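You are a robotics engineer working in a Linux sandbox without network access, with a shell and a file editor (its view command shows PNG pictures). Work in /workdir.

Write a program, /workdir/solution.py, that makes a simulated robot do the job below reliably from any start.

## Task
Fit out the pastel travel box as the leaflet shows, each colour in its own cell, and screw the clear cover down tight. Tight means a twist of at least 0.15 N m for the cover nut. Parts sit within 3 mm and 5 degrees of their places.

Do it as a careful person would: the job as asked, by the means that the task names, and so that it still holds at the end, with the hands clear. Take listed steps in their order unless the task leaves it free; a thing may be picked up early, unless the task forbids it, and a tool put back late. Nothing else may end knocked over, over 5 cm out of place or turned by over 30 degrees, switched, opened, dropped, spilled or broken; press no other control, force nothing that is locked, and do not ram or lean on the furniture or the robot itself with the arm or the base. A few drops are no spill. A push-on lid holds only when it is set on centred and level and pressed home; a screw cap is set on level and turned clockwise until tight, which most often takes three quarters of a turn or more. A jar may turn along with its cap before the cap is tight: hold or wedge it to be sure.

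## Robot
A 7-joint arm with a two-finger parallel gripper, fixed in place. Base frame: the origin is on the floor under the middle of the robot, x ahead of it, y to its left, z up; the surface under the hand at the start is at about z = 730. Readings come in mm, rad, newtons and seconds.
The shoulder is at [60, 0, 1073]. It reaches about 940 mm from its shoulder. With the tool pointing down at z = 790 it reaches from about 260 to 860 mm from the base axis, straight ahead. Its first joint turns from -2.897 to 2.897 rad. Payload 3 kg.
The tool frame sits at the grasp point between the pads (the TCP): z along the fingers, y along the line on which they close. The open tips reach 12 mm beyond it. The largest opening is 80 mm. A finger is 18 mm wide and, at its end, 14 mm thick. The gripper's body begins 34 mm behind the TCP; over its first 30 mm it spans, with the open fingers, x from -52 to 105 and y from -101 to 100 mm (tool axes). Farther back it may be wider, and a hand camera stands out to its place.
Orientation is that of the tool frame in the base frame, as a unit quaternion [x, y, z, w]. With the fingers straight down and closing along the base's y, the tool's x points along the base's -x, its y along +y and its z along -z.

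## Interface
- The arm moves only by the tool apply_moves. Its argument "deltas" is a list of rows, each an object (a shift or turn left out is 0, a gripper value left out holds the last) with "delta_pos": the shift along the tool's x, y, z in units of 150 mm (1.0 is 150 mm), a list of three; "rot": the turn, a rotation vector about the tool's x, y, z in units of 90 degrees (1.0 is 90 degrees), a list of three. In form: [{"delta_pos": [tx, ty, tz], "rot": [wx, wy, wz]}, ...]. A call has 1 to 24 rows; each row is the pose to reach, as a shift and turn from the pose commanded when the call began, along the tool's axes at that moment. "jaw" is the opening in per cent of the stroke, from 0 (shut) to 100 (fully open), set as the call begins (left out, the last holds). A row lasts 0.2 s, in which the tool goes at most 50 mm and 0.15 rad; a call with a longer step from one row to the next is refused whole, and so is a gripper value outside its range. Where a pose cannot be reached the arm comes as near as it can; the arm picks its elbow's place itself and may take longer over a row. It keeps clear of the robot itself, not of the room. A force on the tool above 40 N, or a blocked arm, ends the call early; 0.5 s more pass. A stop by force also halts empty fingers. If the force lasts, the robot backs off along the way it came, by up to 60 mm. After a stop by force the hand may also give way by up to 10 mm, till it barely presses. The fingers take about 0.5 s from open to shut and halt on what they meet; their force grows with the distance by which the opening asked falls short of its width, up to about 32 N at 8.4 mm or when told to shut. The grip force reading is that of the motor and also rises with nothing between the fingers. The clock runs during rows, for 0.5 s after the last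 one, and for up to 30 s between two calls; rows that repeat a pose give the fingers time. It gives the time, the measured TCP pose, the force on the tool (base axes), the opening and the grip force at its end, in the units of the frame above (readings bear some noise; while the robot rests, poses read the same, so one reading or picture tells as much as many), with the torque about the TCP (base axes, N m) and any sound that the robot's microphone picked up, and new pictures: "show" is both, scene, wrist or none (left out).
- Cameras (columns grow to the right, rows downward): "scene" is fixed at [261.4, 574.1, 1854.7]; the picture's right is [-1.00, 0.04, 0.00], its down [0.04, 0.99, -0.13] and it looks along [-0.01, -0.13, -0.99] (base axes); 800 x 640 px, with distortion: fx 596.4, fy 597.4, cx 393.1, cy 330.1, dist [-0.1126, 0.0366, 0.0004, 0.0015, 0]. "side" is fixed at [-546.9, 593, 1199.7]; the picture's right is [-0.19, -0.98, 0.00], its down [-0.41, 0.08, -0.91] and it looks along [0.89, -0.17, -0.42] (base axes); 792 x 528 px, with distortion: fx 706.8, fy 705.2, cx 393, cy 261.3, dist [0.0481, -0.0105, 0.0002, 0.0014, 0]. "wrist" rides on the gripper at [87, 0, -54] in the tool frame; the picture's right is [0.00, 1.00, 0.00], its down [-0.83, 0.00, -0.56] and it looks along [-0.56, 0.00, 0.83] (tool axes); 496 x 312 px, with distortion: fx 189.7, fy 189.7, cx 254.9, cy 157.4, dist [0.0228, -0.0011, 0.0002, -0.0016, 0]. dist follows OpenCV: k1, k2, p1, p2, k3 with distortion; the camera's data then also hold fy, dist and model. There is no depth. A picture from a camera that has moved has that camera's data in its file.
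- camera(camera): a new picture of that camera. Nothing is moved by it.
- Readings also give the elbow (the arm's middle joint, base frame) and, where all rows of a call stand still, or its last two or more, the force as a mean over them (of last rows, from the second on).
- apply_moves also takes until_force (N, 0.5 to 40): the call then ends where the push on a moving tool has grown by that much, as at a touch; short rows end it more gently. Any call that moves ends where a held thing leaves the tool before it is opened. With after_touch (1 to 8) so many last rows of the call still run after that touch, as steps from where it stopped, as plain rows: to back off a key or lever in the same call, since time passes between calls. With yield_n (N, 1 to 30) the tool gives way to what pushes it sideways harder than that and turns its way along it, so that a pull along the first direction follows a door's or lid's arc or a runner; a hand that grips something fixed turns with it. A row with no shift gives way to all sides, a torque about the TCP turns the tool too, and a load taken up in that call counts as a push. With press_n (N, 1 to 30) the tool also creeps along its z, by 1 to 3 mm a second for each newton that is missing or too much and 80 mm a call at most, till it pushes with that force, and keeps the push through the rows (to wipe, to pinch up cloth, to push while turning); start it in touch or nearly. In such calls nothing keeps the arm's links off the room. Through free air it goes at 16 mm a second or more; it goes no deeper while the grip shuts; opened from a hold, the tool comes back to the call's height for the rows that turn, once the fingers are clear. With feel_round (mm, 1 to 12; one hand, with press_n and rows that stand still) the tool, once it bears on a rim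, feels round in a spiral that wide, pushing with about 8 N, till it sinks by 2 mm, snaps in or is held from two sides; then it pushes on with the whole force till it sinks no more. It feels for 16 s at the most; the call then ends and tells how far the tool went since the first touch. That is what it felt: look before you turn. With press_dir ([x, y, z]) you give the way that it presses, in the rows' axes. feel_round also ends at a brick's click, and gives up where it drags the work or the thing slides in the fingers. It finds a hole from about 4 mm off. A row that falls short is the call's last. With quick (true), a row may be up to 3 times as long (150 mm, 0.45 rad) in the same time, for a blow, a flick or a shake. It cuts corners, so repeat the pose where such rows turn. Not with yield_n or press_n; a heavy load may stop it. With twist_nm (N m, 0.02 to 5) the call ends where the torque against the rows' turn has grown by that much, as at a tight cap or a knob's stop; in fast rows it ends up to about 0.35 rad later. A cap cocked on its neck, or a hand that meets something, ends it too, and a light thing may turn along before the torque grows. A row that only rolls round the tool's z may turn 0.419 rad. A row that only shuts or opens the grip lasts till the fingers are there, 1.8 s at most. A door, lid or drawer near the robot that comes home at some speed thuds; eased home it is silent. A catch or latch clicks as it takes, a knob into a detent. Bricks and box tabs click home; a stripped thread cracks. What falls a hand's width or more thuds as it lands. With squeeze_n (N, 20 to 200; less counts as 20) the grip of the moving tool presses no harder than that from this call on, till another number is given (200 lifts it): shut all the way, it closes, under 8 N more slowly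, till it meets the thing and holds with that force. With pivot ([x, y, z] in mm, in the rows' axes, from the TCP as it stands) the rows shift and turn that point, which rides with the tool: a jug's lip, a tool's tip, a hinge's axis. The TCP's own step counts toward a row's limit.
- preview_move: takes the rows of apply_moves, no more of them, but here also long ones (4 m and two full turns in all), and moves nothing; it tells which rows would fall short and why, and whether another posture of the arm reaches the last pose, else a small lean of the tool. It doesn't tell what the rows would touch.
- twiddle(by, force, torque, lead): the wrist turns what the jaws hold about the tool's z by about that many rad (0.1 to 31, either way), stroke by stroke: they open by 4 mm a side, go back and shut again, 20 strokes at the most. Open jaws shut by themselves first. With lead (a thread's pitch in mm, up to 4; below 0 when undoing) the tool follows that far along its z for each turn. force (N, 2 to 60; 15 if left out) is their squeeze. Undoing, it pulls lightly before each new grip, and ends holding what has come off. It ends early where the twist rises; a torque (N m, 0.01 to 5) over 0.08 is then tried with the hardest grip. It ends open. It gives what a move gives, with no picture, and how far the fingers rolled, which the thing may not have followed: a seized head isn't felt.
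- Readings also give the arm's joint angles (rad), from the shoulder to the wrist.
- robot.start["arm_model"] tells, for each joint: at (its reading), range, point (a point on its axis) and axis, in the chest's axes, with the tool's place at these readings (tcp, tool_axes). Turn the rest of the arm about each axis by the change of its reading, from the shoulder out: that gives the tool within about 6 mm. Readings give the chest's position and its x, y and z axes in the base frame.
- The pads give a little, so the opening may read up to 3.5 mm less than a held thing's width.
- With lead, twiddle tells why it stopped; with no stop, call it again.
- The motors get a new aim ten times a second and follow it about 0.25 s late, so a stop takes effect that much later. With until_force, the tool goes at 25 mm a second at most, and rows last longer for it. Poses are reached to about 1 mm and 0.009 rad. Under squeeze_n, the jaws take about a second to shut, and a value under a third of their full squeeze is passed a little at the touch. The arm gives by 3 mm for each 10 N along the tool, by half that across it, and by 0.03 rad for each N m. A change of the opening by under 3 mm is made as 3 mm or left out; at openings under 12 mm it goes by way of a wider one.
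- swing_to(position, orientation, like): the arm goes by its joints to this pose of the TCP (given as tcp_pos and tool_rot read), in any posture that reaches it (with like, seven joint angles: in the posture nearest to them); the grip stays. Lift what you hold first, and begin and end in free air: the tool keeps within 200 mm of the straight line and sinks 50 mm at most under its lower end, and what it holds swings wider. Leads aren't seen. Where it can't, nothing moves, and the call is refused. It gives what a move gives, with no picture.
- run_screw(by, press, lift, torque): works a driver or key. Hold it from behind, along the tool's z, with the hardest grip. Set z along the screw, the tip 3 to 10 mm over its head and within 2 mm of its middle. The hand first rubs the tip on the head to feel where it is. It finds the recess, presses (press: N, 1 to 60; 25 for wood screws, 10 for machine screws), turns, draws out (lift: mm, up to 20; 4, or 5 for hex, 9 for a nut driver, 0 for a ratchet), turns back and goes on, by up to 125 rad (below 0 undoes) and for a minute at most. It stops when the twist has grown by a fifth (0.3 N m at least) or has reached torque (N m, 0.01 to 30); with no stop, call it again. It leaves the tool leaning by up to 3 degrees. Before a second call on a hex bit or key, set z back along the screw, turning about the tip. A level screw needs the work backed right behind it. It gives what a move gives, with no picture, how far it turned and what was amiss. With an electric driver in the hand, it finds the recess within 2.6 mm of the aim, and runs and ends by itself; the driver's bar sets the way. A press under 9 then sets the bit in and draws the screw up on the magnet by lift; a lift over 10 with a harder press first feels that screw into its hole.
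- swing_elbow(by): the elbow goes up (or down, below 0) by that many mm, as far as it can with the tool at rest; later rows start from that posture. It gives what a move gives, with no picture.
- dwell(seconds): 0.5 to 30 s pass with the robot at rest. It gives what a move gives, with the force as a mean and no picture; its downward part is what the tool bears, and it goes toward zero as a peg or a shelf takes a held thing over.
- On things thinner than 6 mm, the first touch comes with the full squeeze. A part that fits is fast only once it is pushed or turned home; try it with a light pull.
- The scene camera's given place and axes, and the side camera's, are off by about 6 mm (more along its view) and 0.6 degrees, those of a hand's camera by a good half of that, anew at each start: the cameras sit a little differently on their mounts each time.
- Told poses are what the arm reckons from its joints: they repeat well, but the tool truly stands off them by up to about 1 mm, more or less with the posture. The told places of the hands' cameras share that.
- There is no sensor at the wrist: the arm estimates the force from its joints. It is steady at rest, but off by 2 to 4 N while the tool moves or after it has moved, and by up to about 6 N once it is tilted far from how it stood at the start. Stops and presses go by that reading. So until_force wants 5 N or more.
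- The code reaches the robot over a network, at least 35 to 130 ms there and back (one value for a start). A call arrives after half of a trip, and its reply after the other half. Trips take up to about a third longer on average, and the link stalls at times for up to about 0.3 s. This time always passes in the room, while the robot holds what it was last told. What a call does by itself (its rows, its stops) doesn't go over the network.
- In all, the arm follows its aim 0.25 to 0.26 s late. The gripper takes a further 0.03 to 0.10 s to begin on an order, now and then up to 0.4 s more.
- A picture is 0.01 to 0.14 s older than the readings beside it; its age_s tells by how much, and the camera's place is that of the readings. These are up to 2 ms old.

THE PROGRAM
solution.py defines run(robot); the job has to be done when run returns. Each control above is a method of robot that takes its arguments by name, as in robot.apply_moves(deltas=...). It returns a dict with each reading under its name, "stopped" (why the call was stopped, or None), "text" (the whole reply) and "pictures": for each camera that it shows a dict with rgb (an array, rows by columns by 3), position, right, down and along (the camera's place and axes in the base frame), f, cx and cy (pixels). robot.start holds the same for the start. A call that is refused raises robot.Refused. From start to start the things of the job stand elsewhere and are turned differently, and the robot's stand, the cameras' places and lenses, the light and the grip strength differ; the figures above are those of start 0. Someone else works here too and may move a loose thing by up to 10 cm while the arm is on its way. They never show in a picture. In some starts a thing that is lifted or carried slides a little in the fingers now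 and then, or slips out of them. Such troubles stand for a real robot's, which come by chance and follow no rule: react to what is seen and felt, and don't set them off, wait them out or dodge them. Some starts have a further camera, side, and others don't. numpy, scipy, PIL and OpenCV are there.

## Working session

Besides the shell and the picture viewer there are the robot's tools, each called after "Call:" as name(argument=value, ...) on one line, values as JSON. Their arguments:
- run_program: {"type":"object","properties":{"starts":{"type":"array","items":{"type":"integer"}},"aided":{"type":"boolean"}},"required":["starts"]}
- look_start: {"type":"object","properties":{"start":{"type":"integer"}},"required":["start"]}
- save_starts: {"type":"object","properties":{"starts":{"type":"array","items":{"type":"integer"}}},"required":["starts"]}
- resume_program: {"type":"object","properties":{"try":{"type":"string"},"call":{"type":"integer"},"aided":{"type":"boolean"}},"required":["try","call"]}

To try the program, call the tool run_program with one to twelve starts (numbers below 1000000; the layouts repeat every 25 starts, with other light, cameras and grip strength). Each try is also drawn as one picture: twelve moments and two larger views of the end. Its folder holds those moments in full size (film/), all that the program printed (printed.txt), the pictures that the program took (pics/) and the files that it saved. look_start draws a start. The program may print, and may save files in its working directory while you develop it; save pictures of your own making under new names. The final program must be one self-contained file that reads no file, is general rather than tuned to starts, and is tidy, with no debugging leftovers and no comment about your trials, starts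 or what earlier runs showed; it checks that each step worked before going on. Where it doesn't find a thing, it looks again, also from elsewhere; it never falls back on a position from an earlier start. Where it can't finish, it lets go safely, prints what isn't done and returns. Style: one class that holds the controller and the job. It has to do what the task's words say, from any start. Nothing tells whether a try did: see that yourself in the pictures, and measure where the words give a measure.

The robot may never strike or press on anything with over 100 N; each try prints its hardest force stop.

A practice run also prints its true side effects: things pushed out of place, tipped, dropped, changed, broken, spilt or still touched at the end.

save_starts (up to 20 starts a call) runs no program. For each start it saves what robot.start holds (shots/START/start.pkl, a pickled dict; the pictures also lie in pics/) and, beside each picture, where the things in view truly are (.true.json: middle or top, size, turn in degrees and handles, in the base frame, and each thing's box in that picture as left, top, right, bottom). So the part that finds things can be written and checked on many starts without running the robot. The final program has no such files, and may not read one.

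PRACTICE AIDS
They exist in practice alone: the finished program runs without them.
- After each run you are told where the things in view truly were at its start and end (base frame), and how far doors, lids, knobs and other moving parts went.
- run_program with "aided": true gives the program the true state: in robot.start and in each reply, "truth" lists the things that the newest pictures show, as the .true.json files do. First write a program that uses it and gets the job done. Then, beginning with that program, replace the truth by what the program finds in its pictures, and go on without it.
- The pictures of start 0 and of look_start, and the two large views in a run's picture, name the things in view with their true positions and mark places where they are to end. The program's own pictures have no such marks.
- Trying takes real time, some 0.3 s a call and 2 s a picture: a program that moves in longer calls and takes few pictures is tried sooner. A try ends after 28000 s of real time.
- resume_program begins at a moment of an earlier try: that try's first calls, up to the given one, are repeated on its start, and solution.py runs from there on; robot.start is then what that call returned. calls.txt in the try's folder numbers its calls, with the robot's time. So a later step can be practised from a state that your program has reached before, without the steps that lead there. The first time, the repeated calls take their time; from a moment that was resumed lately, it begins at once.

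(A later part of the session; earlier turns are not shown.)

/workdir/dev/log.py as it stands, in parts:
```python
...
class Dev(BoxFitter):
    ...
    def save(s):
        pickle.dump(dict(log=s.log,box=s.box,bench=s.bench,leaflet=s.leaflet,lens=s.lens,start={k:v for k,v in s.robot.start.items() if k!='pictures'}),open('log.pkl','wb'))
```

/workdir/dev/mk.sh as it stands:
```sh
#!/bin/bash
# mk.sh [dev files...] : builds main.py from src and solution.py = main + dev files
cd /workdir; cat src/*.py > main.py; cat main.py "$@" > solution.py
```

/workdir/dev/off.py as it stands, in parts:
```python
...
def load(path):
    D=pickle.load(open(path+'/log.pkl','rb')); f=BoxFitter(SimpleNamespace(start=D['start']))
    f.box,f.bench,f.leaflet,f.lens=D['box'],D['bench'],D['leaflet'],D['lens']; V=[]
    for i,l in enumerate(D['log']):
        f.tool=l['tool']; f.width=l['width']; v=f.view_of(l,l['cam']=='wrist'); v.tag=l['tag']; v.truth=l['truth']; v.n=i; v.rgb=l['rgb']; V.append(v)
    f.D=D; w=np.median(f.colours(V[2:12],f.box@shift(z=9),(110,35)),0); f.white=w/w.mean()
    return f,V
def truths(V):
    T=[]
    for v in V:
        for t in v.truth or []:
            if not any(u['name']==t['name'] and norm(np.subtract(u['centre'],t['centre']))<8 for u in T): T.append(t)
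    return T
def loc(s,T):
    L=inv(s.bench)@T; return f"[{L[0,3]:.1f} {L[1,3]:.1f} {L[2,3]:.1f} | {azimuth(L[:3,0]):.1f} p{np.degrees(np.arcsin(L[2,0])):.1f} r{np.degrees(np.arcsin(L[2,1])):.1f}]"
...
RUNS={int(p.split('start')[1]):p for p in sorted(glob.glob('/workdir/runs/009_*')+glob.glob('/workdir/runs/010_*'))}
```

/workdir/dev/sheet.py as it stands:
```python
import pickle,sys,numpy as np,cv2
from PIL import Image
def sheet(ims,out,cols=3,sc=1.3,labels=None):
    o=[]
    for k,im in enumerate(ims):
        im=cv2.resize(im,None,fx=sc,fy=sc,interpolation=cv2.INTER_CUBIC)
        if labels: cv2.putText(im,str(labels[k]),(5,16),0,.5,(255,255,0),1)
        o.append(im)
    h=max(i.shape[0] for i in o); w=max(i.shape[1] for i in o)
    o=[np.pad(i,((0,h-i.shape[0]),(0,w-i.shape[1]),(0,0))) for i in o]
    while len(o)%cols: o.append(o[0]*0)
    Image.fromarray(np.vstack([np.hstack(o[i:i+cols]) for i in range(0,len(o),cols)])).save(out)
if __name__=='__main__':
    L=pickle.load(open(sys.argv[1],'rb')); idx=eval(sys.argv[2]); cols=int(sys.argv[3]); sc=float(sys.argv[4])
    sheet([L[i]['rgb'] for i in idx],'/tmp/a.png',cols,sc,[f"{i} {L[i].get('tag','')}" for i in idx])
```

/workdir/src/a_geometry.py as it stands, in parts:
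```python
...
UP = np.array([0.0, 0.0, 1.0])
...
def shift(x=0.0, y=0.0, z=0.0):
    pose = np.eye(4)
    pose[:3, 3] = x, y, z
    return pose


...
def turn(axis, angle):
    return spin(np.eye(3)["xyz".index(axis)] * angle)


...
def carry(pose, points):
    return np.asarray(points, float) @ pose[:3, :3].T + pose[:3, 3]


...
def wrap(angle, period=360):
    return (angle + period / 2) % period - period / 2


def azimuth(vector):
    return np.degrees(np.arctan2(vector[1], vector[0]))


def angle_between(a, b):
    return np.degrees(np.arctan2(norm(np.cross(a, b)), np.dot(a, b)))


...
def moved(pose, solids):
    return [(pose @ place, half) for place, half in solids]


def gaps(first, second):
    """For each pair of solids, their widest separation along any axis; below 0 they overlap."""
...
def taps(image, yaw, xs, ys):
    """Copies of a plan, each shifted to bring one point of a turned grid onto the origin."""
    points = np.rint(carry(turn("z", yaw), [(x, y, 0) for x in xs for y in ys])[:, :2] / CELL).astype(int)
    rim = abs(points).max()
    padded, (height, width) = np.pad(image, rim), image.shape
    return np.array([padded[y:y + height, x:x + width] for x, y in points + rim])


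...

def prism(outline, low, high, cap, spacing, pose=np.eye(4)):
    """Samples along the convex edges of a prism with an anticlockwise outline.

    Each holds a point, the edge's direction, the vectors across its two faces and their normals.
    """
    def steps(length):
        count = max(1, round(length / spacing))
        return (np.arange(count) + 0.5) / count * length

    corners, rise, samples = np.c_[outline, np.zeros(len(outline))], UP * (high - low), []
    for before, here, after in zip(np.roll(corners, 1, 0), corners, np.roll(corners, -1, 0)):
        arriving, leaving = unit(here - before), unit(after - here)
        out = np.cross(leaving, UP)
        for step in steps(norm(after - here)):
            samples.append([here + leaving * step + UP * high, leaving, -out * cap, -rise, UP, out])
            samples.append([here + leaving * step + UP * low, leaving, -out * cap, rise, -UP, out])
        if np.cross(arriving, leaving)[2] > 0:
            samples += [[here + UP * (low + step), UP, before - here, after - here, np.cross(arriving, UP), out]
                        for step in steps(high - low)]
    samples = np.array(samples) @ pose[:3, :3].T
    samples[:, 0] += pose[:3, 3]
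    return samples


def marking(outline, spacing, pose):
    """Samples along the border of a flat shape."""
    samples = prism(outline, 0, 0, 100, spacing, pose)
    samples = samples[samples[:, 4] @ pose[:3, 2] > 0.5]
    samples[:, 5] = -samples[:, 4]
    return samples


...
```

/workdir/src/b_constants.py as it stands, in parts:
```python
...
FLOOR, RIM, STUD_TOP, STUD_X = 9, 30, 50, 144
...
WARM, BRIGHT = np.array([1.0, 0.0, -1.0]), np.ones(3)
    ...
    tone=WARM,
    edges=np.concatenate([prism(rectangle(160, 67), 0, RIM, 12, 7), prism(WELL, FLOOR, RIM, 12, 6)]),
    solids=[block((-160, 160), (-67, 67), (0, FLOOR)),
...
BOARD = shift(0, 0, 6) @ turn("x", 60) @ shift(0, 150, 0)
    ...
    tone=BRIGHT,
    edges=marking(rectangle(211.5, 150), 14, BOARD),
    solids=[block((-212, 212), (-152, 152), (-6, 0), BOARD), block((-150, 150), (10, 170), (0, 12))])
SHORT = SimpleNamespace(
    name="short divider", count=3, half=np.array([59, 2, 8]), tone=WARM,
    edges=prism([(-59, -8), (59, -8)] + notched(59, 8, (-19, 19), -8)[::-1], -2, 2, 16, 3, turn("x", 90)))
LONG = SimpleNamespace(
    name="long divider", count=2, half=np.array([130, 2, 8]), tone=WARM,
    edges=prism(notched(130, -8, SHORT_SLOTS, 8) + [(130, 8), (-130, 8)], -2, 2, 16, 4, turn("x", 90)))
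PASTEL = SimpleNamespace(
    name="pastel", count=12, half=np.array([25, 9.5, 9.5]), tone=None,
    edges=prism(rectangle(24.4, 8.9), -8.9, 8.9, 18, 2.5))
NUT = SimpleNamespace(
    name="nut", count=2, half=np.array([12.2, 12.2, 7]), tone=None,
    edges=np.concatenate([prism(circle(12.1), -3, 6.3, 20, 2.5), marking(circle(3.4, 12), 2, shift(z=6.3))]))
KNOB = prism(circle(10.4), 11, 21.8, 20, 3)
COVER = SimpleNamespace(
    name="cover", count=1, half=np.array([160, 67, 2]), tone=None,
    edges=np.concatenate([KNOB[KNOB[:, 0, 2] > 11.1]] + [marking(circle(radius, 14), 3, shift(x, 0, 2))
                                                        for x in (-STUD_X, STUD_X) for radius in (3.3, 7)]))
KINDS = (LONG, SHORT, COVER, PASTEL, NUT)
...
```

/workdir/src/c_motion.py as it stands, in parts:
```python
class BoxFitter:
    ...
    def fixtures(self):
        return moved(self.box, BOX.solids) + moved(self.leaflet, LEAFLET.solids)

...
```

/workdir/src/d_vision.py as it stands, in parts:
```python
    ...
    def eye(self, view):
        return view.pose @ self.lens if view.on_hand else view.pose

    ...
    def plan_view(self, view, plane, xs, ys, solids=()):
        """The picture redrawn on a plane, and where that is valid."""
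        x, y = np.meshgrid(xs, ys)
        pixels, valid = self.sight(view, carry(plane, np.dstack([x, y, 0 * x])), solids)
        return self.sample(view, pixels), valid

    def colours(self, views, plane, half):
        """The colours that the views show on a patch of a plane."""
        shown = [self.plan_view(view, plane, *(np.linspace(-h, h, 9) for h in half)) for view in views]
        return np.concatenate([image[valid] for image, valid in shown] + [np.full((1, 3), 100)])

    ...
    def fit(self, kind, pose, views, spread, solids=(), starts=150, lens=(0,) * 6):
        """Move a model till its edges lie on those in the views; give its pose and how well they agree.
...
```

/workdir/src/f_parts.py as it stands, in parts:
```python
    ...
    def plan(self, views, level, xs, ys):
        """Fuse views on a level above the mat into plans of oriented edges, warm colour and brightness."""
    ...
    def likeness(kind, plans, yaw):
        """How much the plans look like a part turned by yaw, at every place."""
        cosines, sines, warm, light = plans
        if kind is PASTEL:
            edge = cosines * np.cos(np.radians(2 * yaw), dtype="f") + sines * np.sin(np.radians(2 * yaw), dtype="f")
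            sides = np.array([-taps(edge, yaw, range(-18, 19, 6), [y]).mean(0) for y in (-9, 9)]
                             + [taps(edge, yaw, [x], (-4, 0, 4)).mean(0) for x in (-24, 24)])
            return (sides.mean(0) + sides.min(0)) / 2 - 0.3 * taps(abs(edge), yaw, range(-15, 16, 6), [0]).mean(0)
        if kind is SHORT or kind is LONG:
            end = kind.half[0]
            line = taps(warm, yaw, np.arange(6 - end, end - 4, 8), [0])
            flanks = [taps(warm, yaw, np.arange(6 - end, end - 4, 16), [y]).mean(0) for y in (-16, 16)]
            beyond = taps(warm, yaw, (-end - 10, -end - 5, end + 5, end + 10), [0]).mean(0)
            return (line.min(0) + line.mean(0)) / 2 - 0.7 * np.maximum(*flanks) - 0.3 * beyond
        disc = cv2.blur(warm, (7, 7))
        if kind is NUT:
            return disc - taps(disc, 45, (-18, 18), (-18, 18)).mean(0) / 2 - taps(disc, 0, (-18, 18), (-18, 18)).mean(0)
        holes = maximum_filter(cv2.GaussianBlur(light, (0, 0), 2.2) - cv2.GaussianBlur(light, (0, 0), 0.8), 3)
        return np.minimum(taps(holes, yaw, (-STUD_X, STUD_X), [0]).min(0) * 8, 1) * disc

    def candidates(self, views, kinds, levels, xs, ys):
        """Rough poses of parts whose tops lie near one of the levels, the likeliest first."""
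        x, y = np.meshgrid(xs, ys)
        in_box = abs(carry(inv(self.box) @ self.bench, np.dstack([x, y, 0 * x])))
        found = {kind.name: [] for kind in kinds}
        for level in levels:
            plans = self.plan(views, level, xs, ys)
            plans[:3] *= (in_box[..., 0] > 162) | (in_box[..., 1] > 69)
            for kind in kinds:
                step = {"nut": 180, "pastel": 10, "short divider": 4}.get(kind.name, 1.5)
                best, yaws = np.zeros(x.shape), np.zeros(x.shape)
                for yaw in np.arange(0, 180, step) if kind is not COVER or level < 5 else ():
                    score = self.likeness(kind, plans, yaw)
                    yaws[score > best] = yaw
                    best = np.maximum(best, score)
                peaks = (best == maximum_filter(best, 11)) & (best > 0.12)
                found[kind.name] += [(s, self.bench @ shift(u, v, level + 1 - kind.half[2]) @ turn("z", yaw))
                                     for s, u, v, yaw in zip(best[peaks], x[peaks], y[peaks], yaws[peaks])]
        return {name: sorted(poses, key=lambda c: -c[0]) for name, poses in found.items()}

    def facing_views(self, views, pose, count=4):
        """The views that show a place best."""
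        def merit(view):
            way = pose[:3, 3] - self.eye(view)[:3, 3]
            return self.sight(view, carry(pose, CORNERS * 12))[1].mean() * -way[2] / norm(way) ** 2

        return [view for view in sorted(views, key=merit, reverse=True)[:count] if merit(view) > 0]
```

```bash
cd /workdir; python3 - <<'E'
p='src/f_parts.py'; s=open(p).read()
a=s.index('        disc = cv2.blur(warm'); b=s.index('    def facing_views')
s=s[:a]+'''        disc = cv2.blur(warm, (7, 7))
        disc = disc - (taps(disc, 0, (-17, 17), (-17, 17)).mean(0) + taps(disc, 45, (-17, 17), (-17, 17)).mean(0)) / 2
        if kind is NUT:
            return disc
        ring = np.minimum(*(taps(light, angle, (-3.5, 3.5), (-3.5, 3.5)).min(0) for angle in (0, 45))) - light
        return np.minimum(taps(maximum_filter(ring, 5), yaw, (-STUD_X, STUD_X), [0]).min(0) * 5, 1) * disc

    def candidates(self, views, kinds, xs, ys):
        """Rough poses of parts on the mat or the table, the likeliest first."""
        x, y = np.meshgrid(xs, ys)
        in_box = abs(carry(inv(self.box) @ self.bench, np.dstack([x, y, 0 * x])))
        found = {kind.name: [] for kind in kinds}
        for level in {level for kind in kinds for level in kind.levels}:
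            plans = self.plan(views, level, xs, ys)
            plans[:3] *= (in_box[..., 0] > 164) | (in_box[..., 1] > 72)
            for kind in (kind for kind in kinds if level in kind.levels):
                best, yaws = np.zeros(x.shape), np.zeros(x.shape)
                for yaw in np.arange(0, 180, kind.yaw_step):
                    score = self.likeness(kind, plans, yaw)
                    yaws[score > best] = yaw
                    best = np.maximum(best, score)
                peaks = (best == maximum_filter(best, 11)) & (best > 0.12)
                found[kind.name] += [(s, self.bench @ shift(u, v, level - kind.rise) @ turn("z", yaw))
                                     for s, u, v, yaw in zip(best[peaks], x[peaks], y[peaks], yaws[peaks])]
        return {name: [pose for _, pose in sorted(poses, key=lambda c: -c[0])] for name, poses in found.items()}

'''+s[b:]+'''    def examine(self, kind, pose, views, solids):
        """Fit a part at a rough pose, upright or, if that agrees badly, in the other ways that it can lie."""
        best = self.fit(kind, pose, views, (3, 3, 4, 6, 4, 3), solids)
        for rest in kind.rests if best[1] < 0.55 else ():
            best = max(best, self.fit(kind, pose @ rest, views, (3, 3, 4, 8, 8, 4), solids), key=lambda f: f[1])
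        return best

    def detect(self, views, wanted, xs, ys):
        """The parts that the views show, as many of each kind as are wanted."""
        kinds = [kind for kind in KINDS if wanted[kind.name]]
        candidates, parts = self.candidates(views, kinds, xs, ys), []
        for kind in kinds:
            tried, fits = [], []
            for pose in candidates[kind.name]:
                taken = [solid for part in parts for solid in moved(part.pose, part.kind.solids)]
                if any(norm((pose - other)[:2, 3]) < 12 for other in tried) or len(tried) > wanted[kind.name] + 4:
                    continue
                if taken and gaps([(pose, np.array([1, 1, 12]))], taken).min() < 0 and kind is not COVER:
                    continue
                tried.append(pose)
                fits.append(self.examine(kind, pose, self.facing_views(views, pose), self.fixtures() + taken))
            for pose, quality in sorted(fits, key=lambda f: -f[1]):
                taken = self.fixtures() + [solid for part in parts for solid in moved(part.pose, part.kind.solids)]
                full = sum(part.kind is kind for part in parts) == wanted[kind.name]
                if quality > 0.33 and not full and gaps(moved(pose, kind.solids), taken).min() > -3:
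                    parts.append(SimpleNamespace(kind=kind, pose=pose, quality=quality, colour=None, placed=False))
        return parts

    def shade(self, pose, views):
        """Two measures of a pastel's hue, and its brightness against the ground round it."""
        shades = []
        for view in self.facing_views(views, pose):
            face = np.median(self.colours([view], pose @ shift(z=9.5), (18, 5)), 0)
            ground = np.median(self.colours([view], pose @ shift(z=-9.5), (70, 70)), 0)
            red, green, blue = np.log(face / self.white + 10)
            shades.append([red - green, green - blue, np.log((face.max() + 10) / (ground.max() + 10))])
        return np.median(shades, 0)

'''
open(p,'w').write(s)
p='src/b_constants.py'; s=open(p).read()
s=s.replace('''SHORT = SimpleNamespace(''','''LYING = [shift(z=-4) @ turn("x", 90), shift(z=-4) @ turn("x", -90)]
SHORT = SimpleNamespace(''')
s=s.replace("half=np.array([59, 2, 8]), tone=WARM,","half=np.array([59, 2, 8]), tone=WARM,\n    levels=[9], rise=4, yaw_step=4, rests=LYING,")
s=s.replace("half=np.array([130, 2, 8]), tone=WARM,","half=np.array([130, 2, 8]), tone=WARM,\n    levels=[9], rise=4, yaw_step=2, rests=LYING,")
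s=s.replace("half=np.array([25, 9.5, 9.5]), tone=None,","half=np.array([25, 9.5, 9.5]), tone=None,\n    levels=[17, 9], rise=8, yaw_step=10, rests=[turn(\"x\", 22), turn(\"x\", -22), turn(\"y\", 12), turn(\"y\", -12)],")
s=s.replace("half=np.array([12.2, 12.2, 7]), tone=None,","half=np.array([12.2, 12.2, 7]), tone=None,\n    levels=[9], rise=4, yaw_step=180, rests=[turn(\"z\", yaw) @ turn(\"y\", 55) for yaw in range(0, 360, 45)],")
s=s.replace("half=np.array([160, 67, 2]), tone=None,","half=np.array([160, 67, 2]), tone=None,\n    levels=[4], rise=2, yaw_step=2, rests=[],")
open(p,'w').write(s)
E
dev/mk.sh; cat > dev/t_det.py <<'E'
from off import *
S=[]
for k in map(int,sys.argv[1:]):
    f,V=load(RUNS[k]); T=truths(V); V=[v for v in V if v.tag]; t=time.time()
    P=f.detect(V,{k.name:k.count for k in KINDS},np.arange(-640,500,2.),np.arange(-226,250,2.)); print('==',k,round(time.time()-t,1),len(P),end=' ')
    off=(f.box@shift(0,-10,0))[:3,3]-[t for t in T if 'box' in t['name']][0]['centre']; off[2]=f.box[2,3]-738.7
    print({kd.name[:5]:round(min([p.quality for p in P if p.kind is kd]+[1]),2) for kd in KINDS})
    for p in P:
        m=[u for u in T if p.kind.name in u['name'] and norm(np.subtract(u['centre'],p.pose[:3,3]))<15]; tilt=angle_between(p.pose[:3,2],UP)
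        e=[(np.round((p.pose[:3,3]-off-u['centre'])@f.bench[:3,:3],1).tolist(),round(float(wrap(azimuth(p.pose[:3,0])-u['yaw'],180)),1),u['tilt']) for u in m]
        for u in m: T.remove(u)
        if tilt>9 or p.quality<.42 or (e and (norm(e[0][0])>2.5 or abs(e[0][1])>2.5 or e[0][2]%90>5)) or (not e and 'div' in p.kind.name): print('  ',p.kind.name,round(p.quality,2),loc(f,p.pose),e)
        if p.kind is PASTEL: S.append(f.shade(p.pose,V))
    for u in T:
        if 'box' not in u['name']: print('   MISSED',u['name'],np.round(carry(inv(f.bench),u['centre'])),u['tilt'])
np.save(f'/tmp/S{sys.argv[1]}.npy',S)
E
cd dev; export OMP_NUM_THREADS=1; (python3 t_det.py 0 1 2 3 4 5 6 > /tmp/o1 2>&1 & python3 t_det.py 7 8 9 10 11 12 > /tmp/o2 2>&1; wait); cat /tmp/o1 /tmp/o2 | sed 's/np.float64//g'
```

```text
== 0 15.4 20 {'long ': (0.65), 'short': (0.55), 'cover': (0.65), 'paste': (0.51), 'nut': (0.7)}
   short divider 0.6 [-431.4 101.0 7.6 | 171.1 p-7.2 r-2.8] [([-0.0, -0.5, 1.3], 0.1, 8)]
== 1 13.9 20 {'long ': (0.55), 'short': (0.5), 'cover': (0.6), 'paste': (0.43), 'nut': (0.61)}
   pastel 0.43 [-436.3 83.6 5.8 | -2.0 p11.3 r-0.3] [([0.6, 0.1, -0.5], 0.0, 13)]
== 2 14.6 20 {'long ': (0.65), 'short': (0.5), 'cover': (0.69), 'paste': (0.54), 'nut': (0.67)}
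   short divider 0.54 [-47.6 119.4 8.5 | -0.1 p0.1 r10.5] [([0.5, 1.6, 0.2], -0.4, 0)]
   pastel 0.61 [-425.1 -120.8 7.6 | -2.6 p16.9 r-2.1] []
== 3 18.2 20 {'long ': (0.59), 'short': (0.48), 'cover': (0.65), 'paste': (0.48), 'nut': (0.68)}
   short divider 0.53 [103.8 120.0 7.8 | 0.0 p0.2 r11.3] [([0.0, 1.8, -0.5], -0.1, 0)]
   short divider 0.51 [-48.2 119.4 7.4 | -0.0 p0.2 r9.3] [([-0.6, 1.5, -0.9], -0.1, 0)]
== 4 17.1 20 {'long ': (0.56), 'short': (0.41), 'cover': (0.68), 'paste': (0.47), 'nut': (0.63)}
   short divider 0.61 [-452.3 140.9 -2.5 | 78.7 p0.2 r1.6] [([-1.7, 0.6, -1.8], -0.1, 0)]
   short divider 0.41 [94.3 121.2 1.1 | 0.4 p-1.3 r3.5] [([-10.1, 3.7, -7.2], 0.6, 0)]
   pastel 0.65 [-445.3 -24.3 4.7 | 168.6 p-9.2 r-2.0] []
   pastel 0.52 [-349.3 145.1 6.6 | 35.7 p-1.4 r2.9] [([-2.7, 1.7, -2.7], 0.9, 0)]
== 5 15.3 20 {'long ': (0.63), 'short': (0.55), 'cover': (0.67), 'paste': (0.53), 'nut': (0.7)}
   short divider 0.65 [-431.8 131.6 0.7 | 65.1 p4.6 r-84.3] [([-0.2, -0.7, 0.4], 0.0, 101)]
== 6 15.9 19 {'long ': (0.65), 'short': (0.54), 'cover': 1, 'paste': (0.5), 'nut': (0.7)}
== 7 14.0 20 {'long ': (0.62), 'short': (0.48), 'cover': (0.61), 'paste': (0.5), 'nut': (0.69)}
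   short divider 0.48 [-519.5 -220.6 -0.2 | -0.5 p0.1 r5.2] []
   pastel 0.69 [-441.9 6.2 5.5 | 172.2 p-9.3 r-5.4] [([1.3, 0.9, 0.2], 0.7, 11)]
   pastel 0.5 [-426.1 121.5 7.9 | 140.8 p-13.2 r-13.5] [([0.7, 0.3, -0.4], -0.7, 18)]
   MISSED short divider [-49. 118.   9.] 0
== 8 13.7 20 {'long ': (0.6), 'short': (0.45), 'cover': (0.65), 'paste': (0.53), 'nut': (0.66)}
   short divider 0.54 [-200.4 112.7 12.0 | 0.2 p-0.1 r-82.8] [([0.5, -4.2, 3.7], 0.1, 0)]
== 9 14.3 20 {'long ': (0.65), 'short': (0.51), 'cover': (0.66), 'paste': (0.53), 'nut': (0.71)}
   pastel 0.59 [-424.0 99.0 6.9 | 35.7 p9.8 r-4.3] [([-1.3, 2.4, -2.4], 4.8, 20)]
== 10 15.0 20 {'long ': (0.66), 'short': (0.51), 'cover': (0.68), 'paste': (0.52), 'nut': (0.71)}
   short divider 0.51 [-52.4 118.7 7.7 | -0.1 p0.0 r2.0] [([-4.4, 0.8, -0.6], -0.1, 0)]
== 11 16.0 20 {'long ': (0.58), 'short': (0.5), 'cover': (0.61), 'paste': (0.43), 'nut': (0.58)}
   nut 0.61 [427.8 -130.0 3.0 | -0.1 p-57.1 r-1.8] []
== 12 15.3 20 {'long ': (0.63), 'short': (0.55), 'cover': (0.65), 'paste': (0.53), 'nut': (0.66)}
   nut 0.66 [428.1 29.7 1.9 | 0.4 p-54.0 r-0.0] []
```

```bash
cd /workdir; python3 - <<'E'
p='src/a_geometry.py'; s=open(p).read()
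s=s.replace("count = max(1, round(length / spacing))","count = max(1, round(np.sqrt(length / spacing)))")
s=s.replace("def prism(outline, low, high, cap, spacing, pose=np.eye(4)):","def prism(outline, low, high, cap, pose=np.eye(4)):").replace("round(np.sqrt(length / spacing))","round(np.sqrt(length * 2.5) - 1)")
s=s.replace("def marking(outline, spacing, pose)","def marking(outline, pose)").replace("prism(outline, 0, 0, 100, spacing, pose)","prism(outline, 0, 0, 100, pose)")
s=s.replace("    Each holds a point, the edge's direction, the vectors across its two faces and their normals.\n","    Each holds a point, the edge's direction, the vectors across its two faces and their normals.\n    Short edges are sampled more densely, so that they count too.\n")
open(p,'w').write(s)
p='src/b_constants.py'; s=open(p).read()
s=s.replace("0, RIM, 12, 7)","0, RIM, 12)").replace("FLOOR, RIM, 12, 6)","FLOOR, RIM, 12)").replace("150), 14, BOARD","150), BOARD").replace("16, 3, turn","16, turn").replace("16, 4, turn","16, turn").replace("18, 2.5)","18)").replace("20, 2.5)","20)").replace("12), 2, shift","12), shift").replace("21.8, 20, 3)","21.8, 20)").replace("14), 3, shift","14), shift")
s=s.replace("rests=LYING,","rests=LYING, spread=(4, 3, 4, 2, 4, 2),").replace('turn("y", -12)],','turn("y", -12)],\n    spread=(3, 3, 4, 6, 5, 4),').replace("range(0, 360, 45)],","range(0, 360, 45)],\n    spread=(3, 3, 4, 6, 6, 0),").replace("rests=[],","rests=[], spread=(3, 3, 2, 0.5, 0.5, 1),")
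open(p,'w').write(s)
p='src/f_parts.py'; s=open(p).read()
s=s.replace('''        best = self.fit(kind, pose, views, (3, 3, 4, 6, 4, 3), solids)
        for rest in kind.rests if best[1] < 0.55 else ():
            best = max(best, self.fit(kind, pose @ rest, views, (3, 3, 4, 8, 8, 4), solids), key=lambda f: f[1])
        return best
''','''        best, quality = self.fit(kind, pose, views, kind.spread, solids)
        for rest in kind.rests if quality < 0.55 else ():
            other, agreement = self.fit(kind, pose @ rest, views, (3, 3, 4, 6, 6, 4), solids)
            if agreement - 0.06 > quality:
                best, quality = other, agreement - 0.06
        return best, quality
''')
s=s.replace("return {name: [pose for _, pose in sorted(poses, key=lambda c: -c[0])] for name, poses in found.items()}","return {name: sorted(poses, key=lambda c: -c[0]) for name, poses in found.items()}")
s=s.replace("for pose in candidates[kind.name]:","for score, pose in candidates[kind.name]:")
s=s.replace('''                fits.append(self.examine(kind, pose, self.facing_views(views, pose), self.fixtures() + taken))
            for pose, quality in sorted(fits, key=lambda f: -f[1]):''','''                fits.append((*self.examine(kind, pose, self.facing_views(views, pose), self.fixtures() + taken), score))
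            for pose, quality, score in sorted(fits, key=lambda f: -f[1] - 0.3 * f[2]):''')
open(p,'w').write(s)
E
dev/mk.sh; cd dev; cat > /tmp/t.py <<'E'
import sys; sys.path.insert(0,'/workdir/dev')
from off import *
for k in (6,5,1):
  f,V=load(RUNS[k]); V=[v for v in V if v.tag]
  C=f.candidates(V,[COVER],np.arange(-640,500,2.),np.arange(-226,250,2.))
  for s,P in C['cover'][:4]:
    R,q=f.examine(COVER,P,f.facing_views(V,P),f.fixtures()); print(k,round(s,2),loc(f,P),loc(f,R),q)
E
python3 /tmp/t.py;  export OMP_NUM_THREADS=1; (python3 t_det.py 0 1 2 3 4 5 6 > /tmp/o1 2>&1 & python3 t_det.py 7 8 9 10 11 12 > /tmp/o2 2>&1; wait); cat /tmp/o1 /tmp/o2 | sed 's/np.float64//g'
```

```text
6 1.05 [84.0 -138.0 2.0 | 142.0 p0.0 r0.0] [89.1 -141.8 2.1 | 143.5 p0.3 r-0.0] 0.1936973656310817
6 0.85 [22.0 -98.0 2.0 | 62.0 p0.0 r0.0] [20.6 -90.3 2.4 | 61.5 p0.2 r-0.0] 0.1631660544329604
6 0.76 [112.0 -138.0 2.0 | 38.0 p0.0 r0.0] [109.0 -139.3 0.5 | 38.4 p-0.1 r0.0] 0.11867810453257911
6 0.7 [-116.0 -138.0 2.0 | 142.0 p0.0 r0.0] [-116.7 -131.9 3.7 | 141.3 p-0.2 r0.1] 0.09321798846727235
5 1.16 [4.0 -100.0 2.0 | 60.0 p0.0 r0.0] [3.8 -95.6 3.5 | 59.7 p0.0 r-0.0] 0.12057844444037683
5 0.98 [74.0 -138.0 2.0 | 142.0 p0.0 r0.0] [77.3 -141.8 1.9 | 141.7 p0.1 r0.0] 0.1790497987077661
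5 0.93 [94.0 -138.0 2.0 | 142.0 p0.0 r0.0] [96.0 -141.7 2.9 | 142.6 p0.3 r-0.0] 0.2088112348807028
5 0.92 [50.0 -140.0 2.0 | 36.0 p0.0 r0.0] [47.4 -142.3 1.4 | 36.1 p0.1 r-0.0] 0.18043330081292075
1 0.79 [2.0 -102.0 2.0 | 120.0 p0.0 r0.0] [-3.5 -107.0 2.8 | 119.5 p-0.1 r-0.0] 0.14127103545647668
1 0.49 [282.0 2.0 2.0 | 90.0 p0.0 r0.0] [282.9 -0.8 3.6 | 90.0 p-0.1 r-0.2] 0.596598047554364
1 0.48 [-358.0 16.0 2.0 | 86.0 p0.0 r0.0] [-357.6 14.9 1.6 | 87.3 p-0.0 r-0.0] 0.10866638767520764
1 0.46 [-362.0 58.0 2.0 | 96.0 p0.0 r0.0] [-358.7 54.5 1.1 | 96.0 p0.1 r0.0] 0.07593883416848
== 0 16.5 20 {'long ': (0.54), 'short': (0.55), 'cover': (0.64), 'paste': (0.48), 'nut': (0.68)}
   short divider 0.59 [-431.4 101.1 7.3 | 171.2 p-7.0 r-1.4] [([0.0, -0.5, 1.0], 0.1, 8)]
== 1 15.9 20 {'long ': (0.5), 'short': (0.51), 'cover': (0.6), 'paste': (0.42), 'nut': (0.58)}
   pastel 0.42 [-436.6 83.6 5.9 | -1.6 p10.2 r1.1] [([0.3, 0.1, -0.4], 0.4, 13)]
== 2 14.9 19 {'long ': (0.62), 'short': (0.54), 'cover': (0.68), 'paste': (0.53), 'nut': (0.66)}
   pastel 0.6 [-425.0 -120.7 7.7 | -2.3 p16.8 r-1.6] []
== 3 15.0 20 {'long ': (0.5), 'short': (0.49), 'cover': (0.64), 'paste': (0.47), 'nut': (0.65)}
== 4 15.4 20 {'long ': (0.5), 'short': (0.38), 'cover': (0.66), 'paste': (0.46), 'nut': (0.63)}
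   short divider 0.38 [94.7 121.2 1.0 | 0.4 p-1.2 r2.0] [([-9.8, 3.6, -7.3], 0.6, 0)]
   pastel 0.64 [-445.4 -24.3 4.5 | 168.8 p-9.3 r-2.2] []
   pastel 0.49 [-349.2 144.7 7.4 | 36.2 p-1.8 r2.0] [([-2.6, 1.2, -1.9], 1.4, 0)]
== 5 14.5 20 {'long ': (0.52), 'short': (0.56), 'cover': (0.65), 'paste': (0.52), 'nut': (0.7)}
   short divider 0.59 [-431.8 131.6 0.9 | 65.1 p4.5 r-84.4] [([-0.1, -0.7, 0.6], 0.0, 101)]
== 6 15.1 19 {'long ': (0.55), 'short': (0.56), 'cover': 1, 'paste': (0.47), 'nut': (0.69)}
== 7 15.9 20 {'long ': (0.51), 'short': (0.51), 'cover': (0.61), 'paste': (0.43), 'nut': (0.68)}
   pastel 0.67 [-441.9 6.1 5.6 | 172.1 p-9.3 r-4.5] [([1.4, 0.8, 0.3], 0.6, 11)]
   pastel 0.43 [-425.9 122.1 7.3 | 141.4 p-12.2 r-14.7] [([0.9, 0.9, -1.0], -0.2, 18)]
== 8 14.1 20 {'long ': (0.52), 'short': (0.49), 'cover': (0.64), 'paste': (0.53), 'nut': (0.65)}
== 9 13.8 20 {'long ': (0.56), 'short': (0.52), 'cover': (0.66), 'paste': (0.51), 'nut': (0.69)}
   pastel 0.56 [-423.9 98.7 7.6 | 34.7 p11.3 r-3.8] [([-1.2, 2.0, -1.7], 3.8, 20)]
== 10 14.4 20 {'long ': (0.54), 'short': (0.47), 'cover': (0.67), 'paste': (0.5), 'nut': (0.7)}
   short divider 0.47 [-52.6 118.7 7.7 | -0.2 p0.2 r1.4] [([-4.5, 0.7, -0.6], -0.2, 0)]
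== 11 15.6 20 {'long ': (0.48), 'short': (0.43), 'cover': (0.6), 'paste': (0.43), 'nut': (0.52)}
   short divider 0.43 [-53.1 118.2 8.4 | -0.0 p0.1 r2.2] [([-5.2, 0.8, 0.1], -0.5, 0)]
   nut 0.52 [427.8 -130.0 3.0 | -0.0 p-57.2 r-1.6] []
== 12 15.0 20 {'long ': (0.55), 'short': (0.55), 'cover': (0.64), 'paste': (0.52), 'nut': (0.58)}
   nut 0.58 [428.1 29.7 1.8 | 0.3 p-54.1 r-0.2] []
```

```bash
cd /workdir/dev; cat > /tmp/t.py <<'E'
import sys; sys.path.insert(0,'/workdir/dev')
from off import *
def line(a,b,z):
    e=marking([a,b],shift(z=z)); return SimpleNamespace(edges=e[:len(e)//2],tone=None)
for k in (0,1,5,6,10):
  f,V=load(RUNS[k]); V=[v for v in V if v.tag]; out=[]
  for a,b,sp in [((-432,250),(-432,-150),(3,0,0,0,0,0)),((422,-150),(422,250),(3,0,0,0,0,0)),((-400,-195),(400,-195),(0,3,0,0,0,0)),((400,330),(250,330),(0,8,0,0,0,0))]:
    R,q=f.fit(line(a,b,0),f.bench,V,sp,f.fixtures()); out.append((np.round((inv(f.bench)@R)[:2,3]+a,1).tolist(),round(float(q),2)))
  print(k,out,loc(f,f.leaflet))
f,V=load(RUNS[5]); V=[v for v in V if v.tag]; ims=[]
for n,ys in ((0,np.arange(140,95,-.3)),(12,np.arange(140,95,-.3)),(5,np.arange(-100,-215,-.3))):
    im,_=f.plan_view(V[n],f.bench@shift(z=4),np.arange(-300,200,.3),ys); im=np.uint8(im)
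    for x in range(-300,200,20): im[::3,int((x+300)/.3)]=(0,255,255) if x%100 else (255,0,0)
    for y in range(-210,140,10):
        if ys[-1]<y<ys[0]: im[int((ys[0]-y)/.3),::6]=(0,255,255)
    ims.append(im)
from PIL import Image
Image.fromarray(np.vstack(ims)).save('/tmp/a.png')
f,V=load(RUNS[2]); V=[v for v in V if v.tag]
for s,P in f.candidates(V,[NUT],np.arange(-640,500,2.),np.arange(-226,250,2.))['nut'][:8]: print(round(s,2),loc(f,P),f.examine(NUT,P,f.facing_views(V,P),f.fixtures())[1])
E
python3 /tmp/t.py
```

```text
0 [([-435.9, 250.0], 0.04), ([419.7, -150.0], 0.45), ([-400.0, -199.5], 0.54), ([400.0, 351.3], 0.49)] [-20.5 152.9 0.0 | -0.1 p0.0 r0.0]
1 [([-428.8, 250.0], 0.04), ([419.5, -150.0], 0.38), ([-400.0, -200.3], 0.47), ([400.0, 349.1], 0.48)] [-18.8 152.3 0.0 | 0.0 p0.0 r0.0]
5 [([-420.5, 250.0], 0.35), ([419.8, -150.0], 0.49), ([-400.0, -199.8], 0.32), ([400.0, 351.1], 0.51)] [-19.5 152.6 0.0 | -0.0 p0.0 r0.0]
6 [([-421.0, 250.0], 0.28), ([419.3, -150.0], 0.49), ([-400.0, -200.3], 0.38), ([400.0, 350.0], 0.53)] [-20.1 152.4 0.0 | -0.1 p0.0 r0.0]
10 [([-434.1, 250.0], 0.04), ([419.7, -150.0], 0.4), ([-400.0, -200.6], 0.52), ([400.0, 350.1], 0.54)] [-18.2 152.3 0.0 | 0.1 p0.0 r0.0]
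0.98 [190.0 94.0 5.0 | -0.0 p0.0 r0.0] 0.6542234370216535
0.88 [150.0 118.0 5.0 | -0.0 p0.0 r0.0] 0.35114007585979606
0.88 [60.0 114.0 5.0 | -0.0 p0.0 r0.0] 0.30048028356753226
0.87 [-92.0 114.0 5.0 | -0.0 p0.0 r0.0] 0.2896493237658014
0.87 [-2.0 114.0 5.0 | -0.0 p0.0 r0.0] 0.3261949169285001
0.86 [-244.0 112.0 5.0 | -0.0 p0.0 r0.0] 0.2656790315398534
0.85 [-156.0 114.0 5.0 | -0.0 p0.0 r0.0] 0.35074398912389787
0.83 [-202.0 -86.0 5.0 | -0.0 p0.0 r0.0] 0.25691081153508444
```

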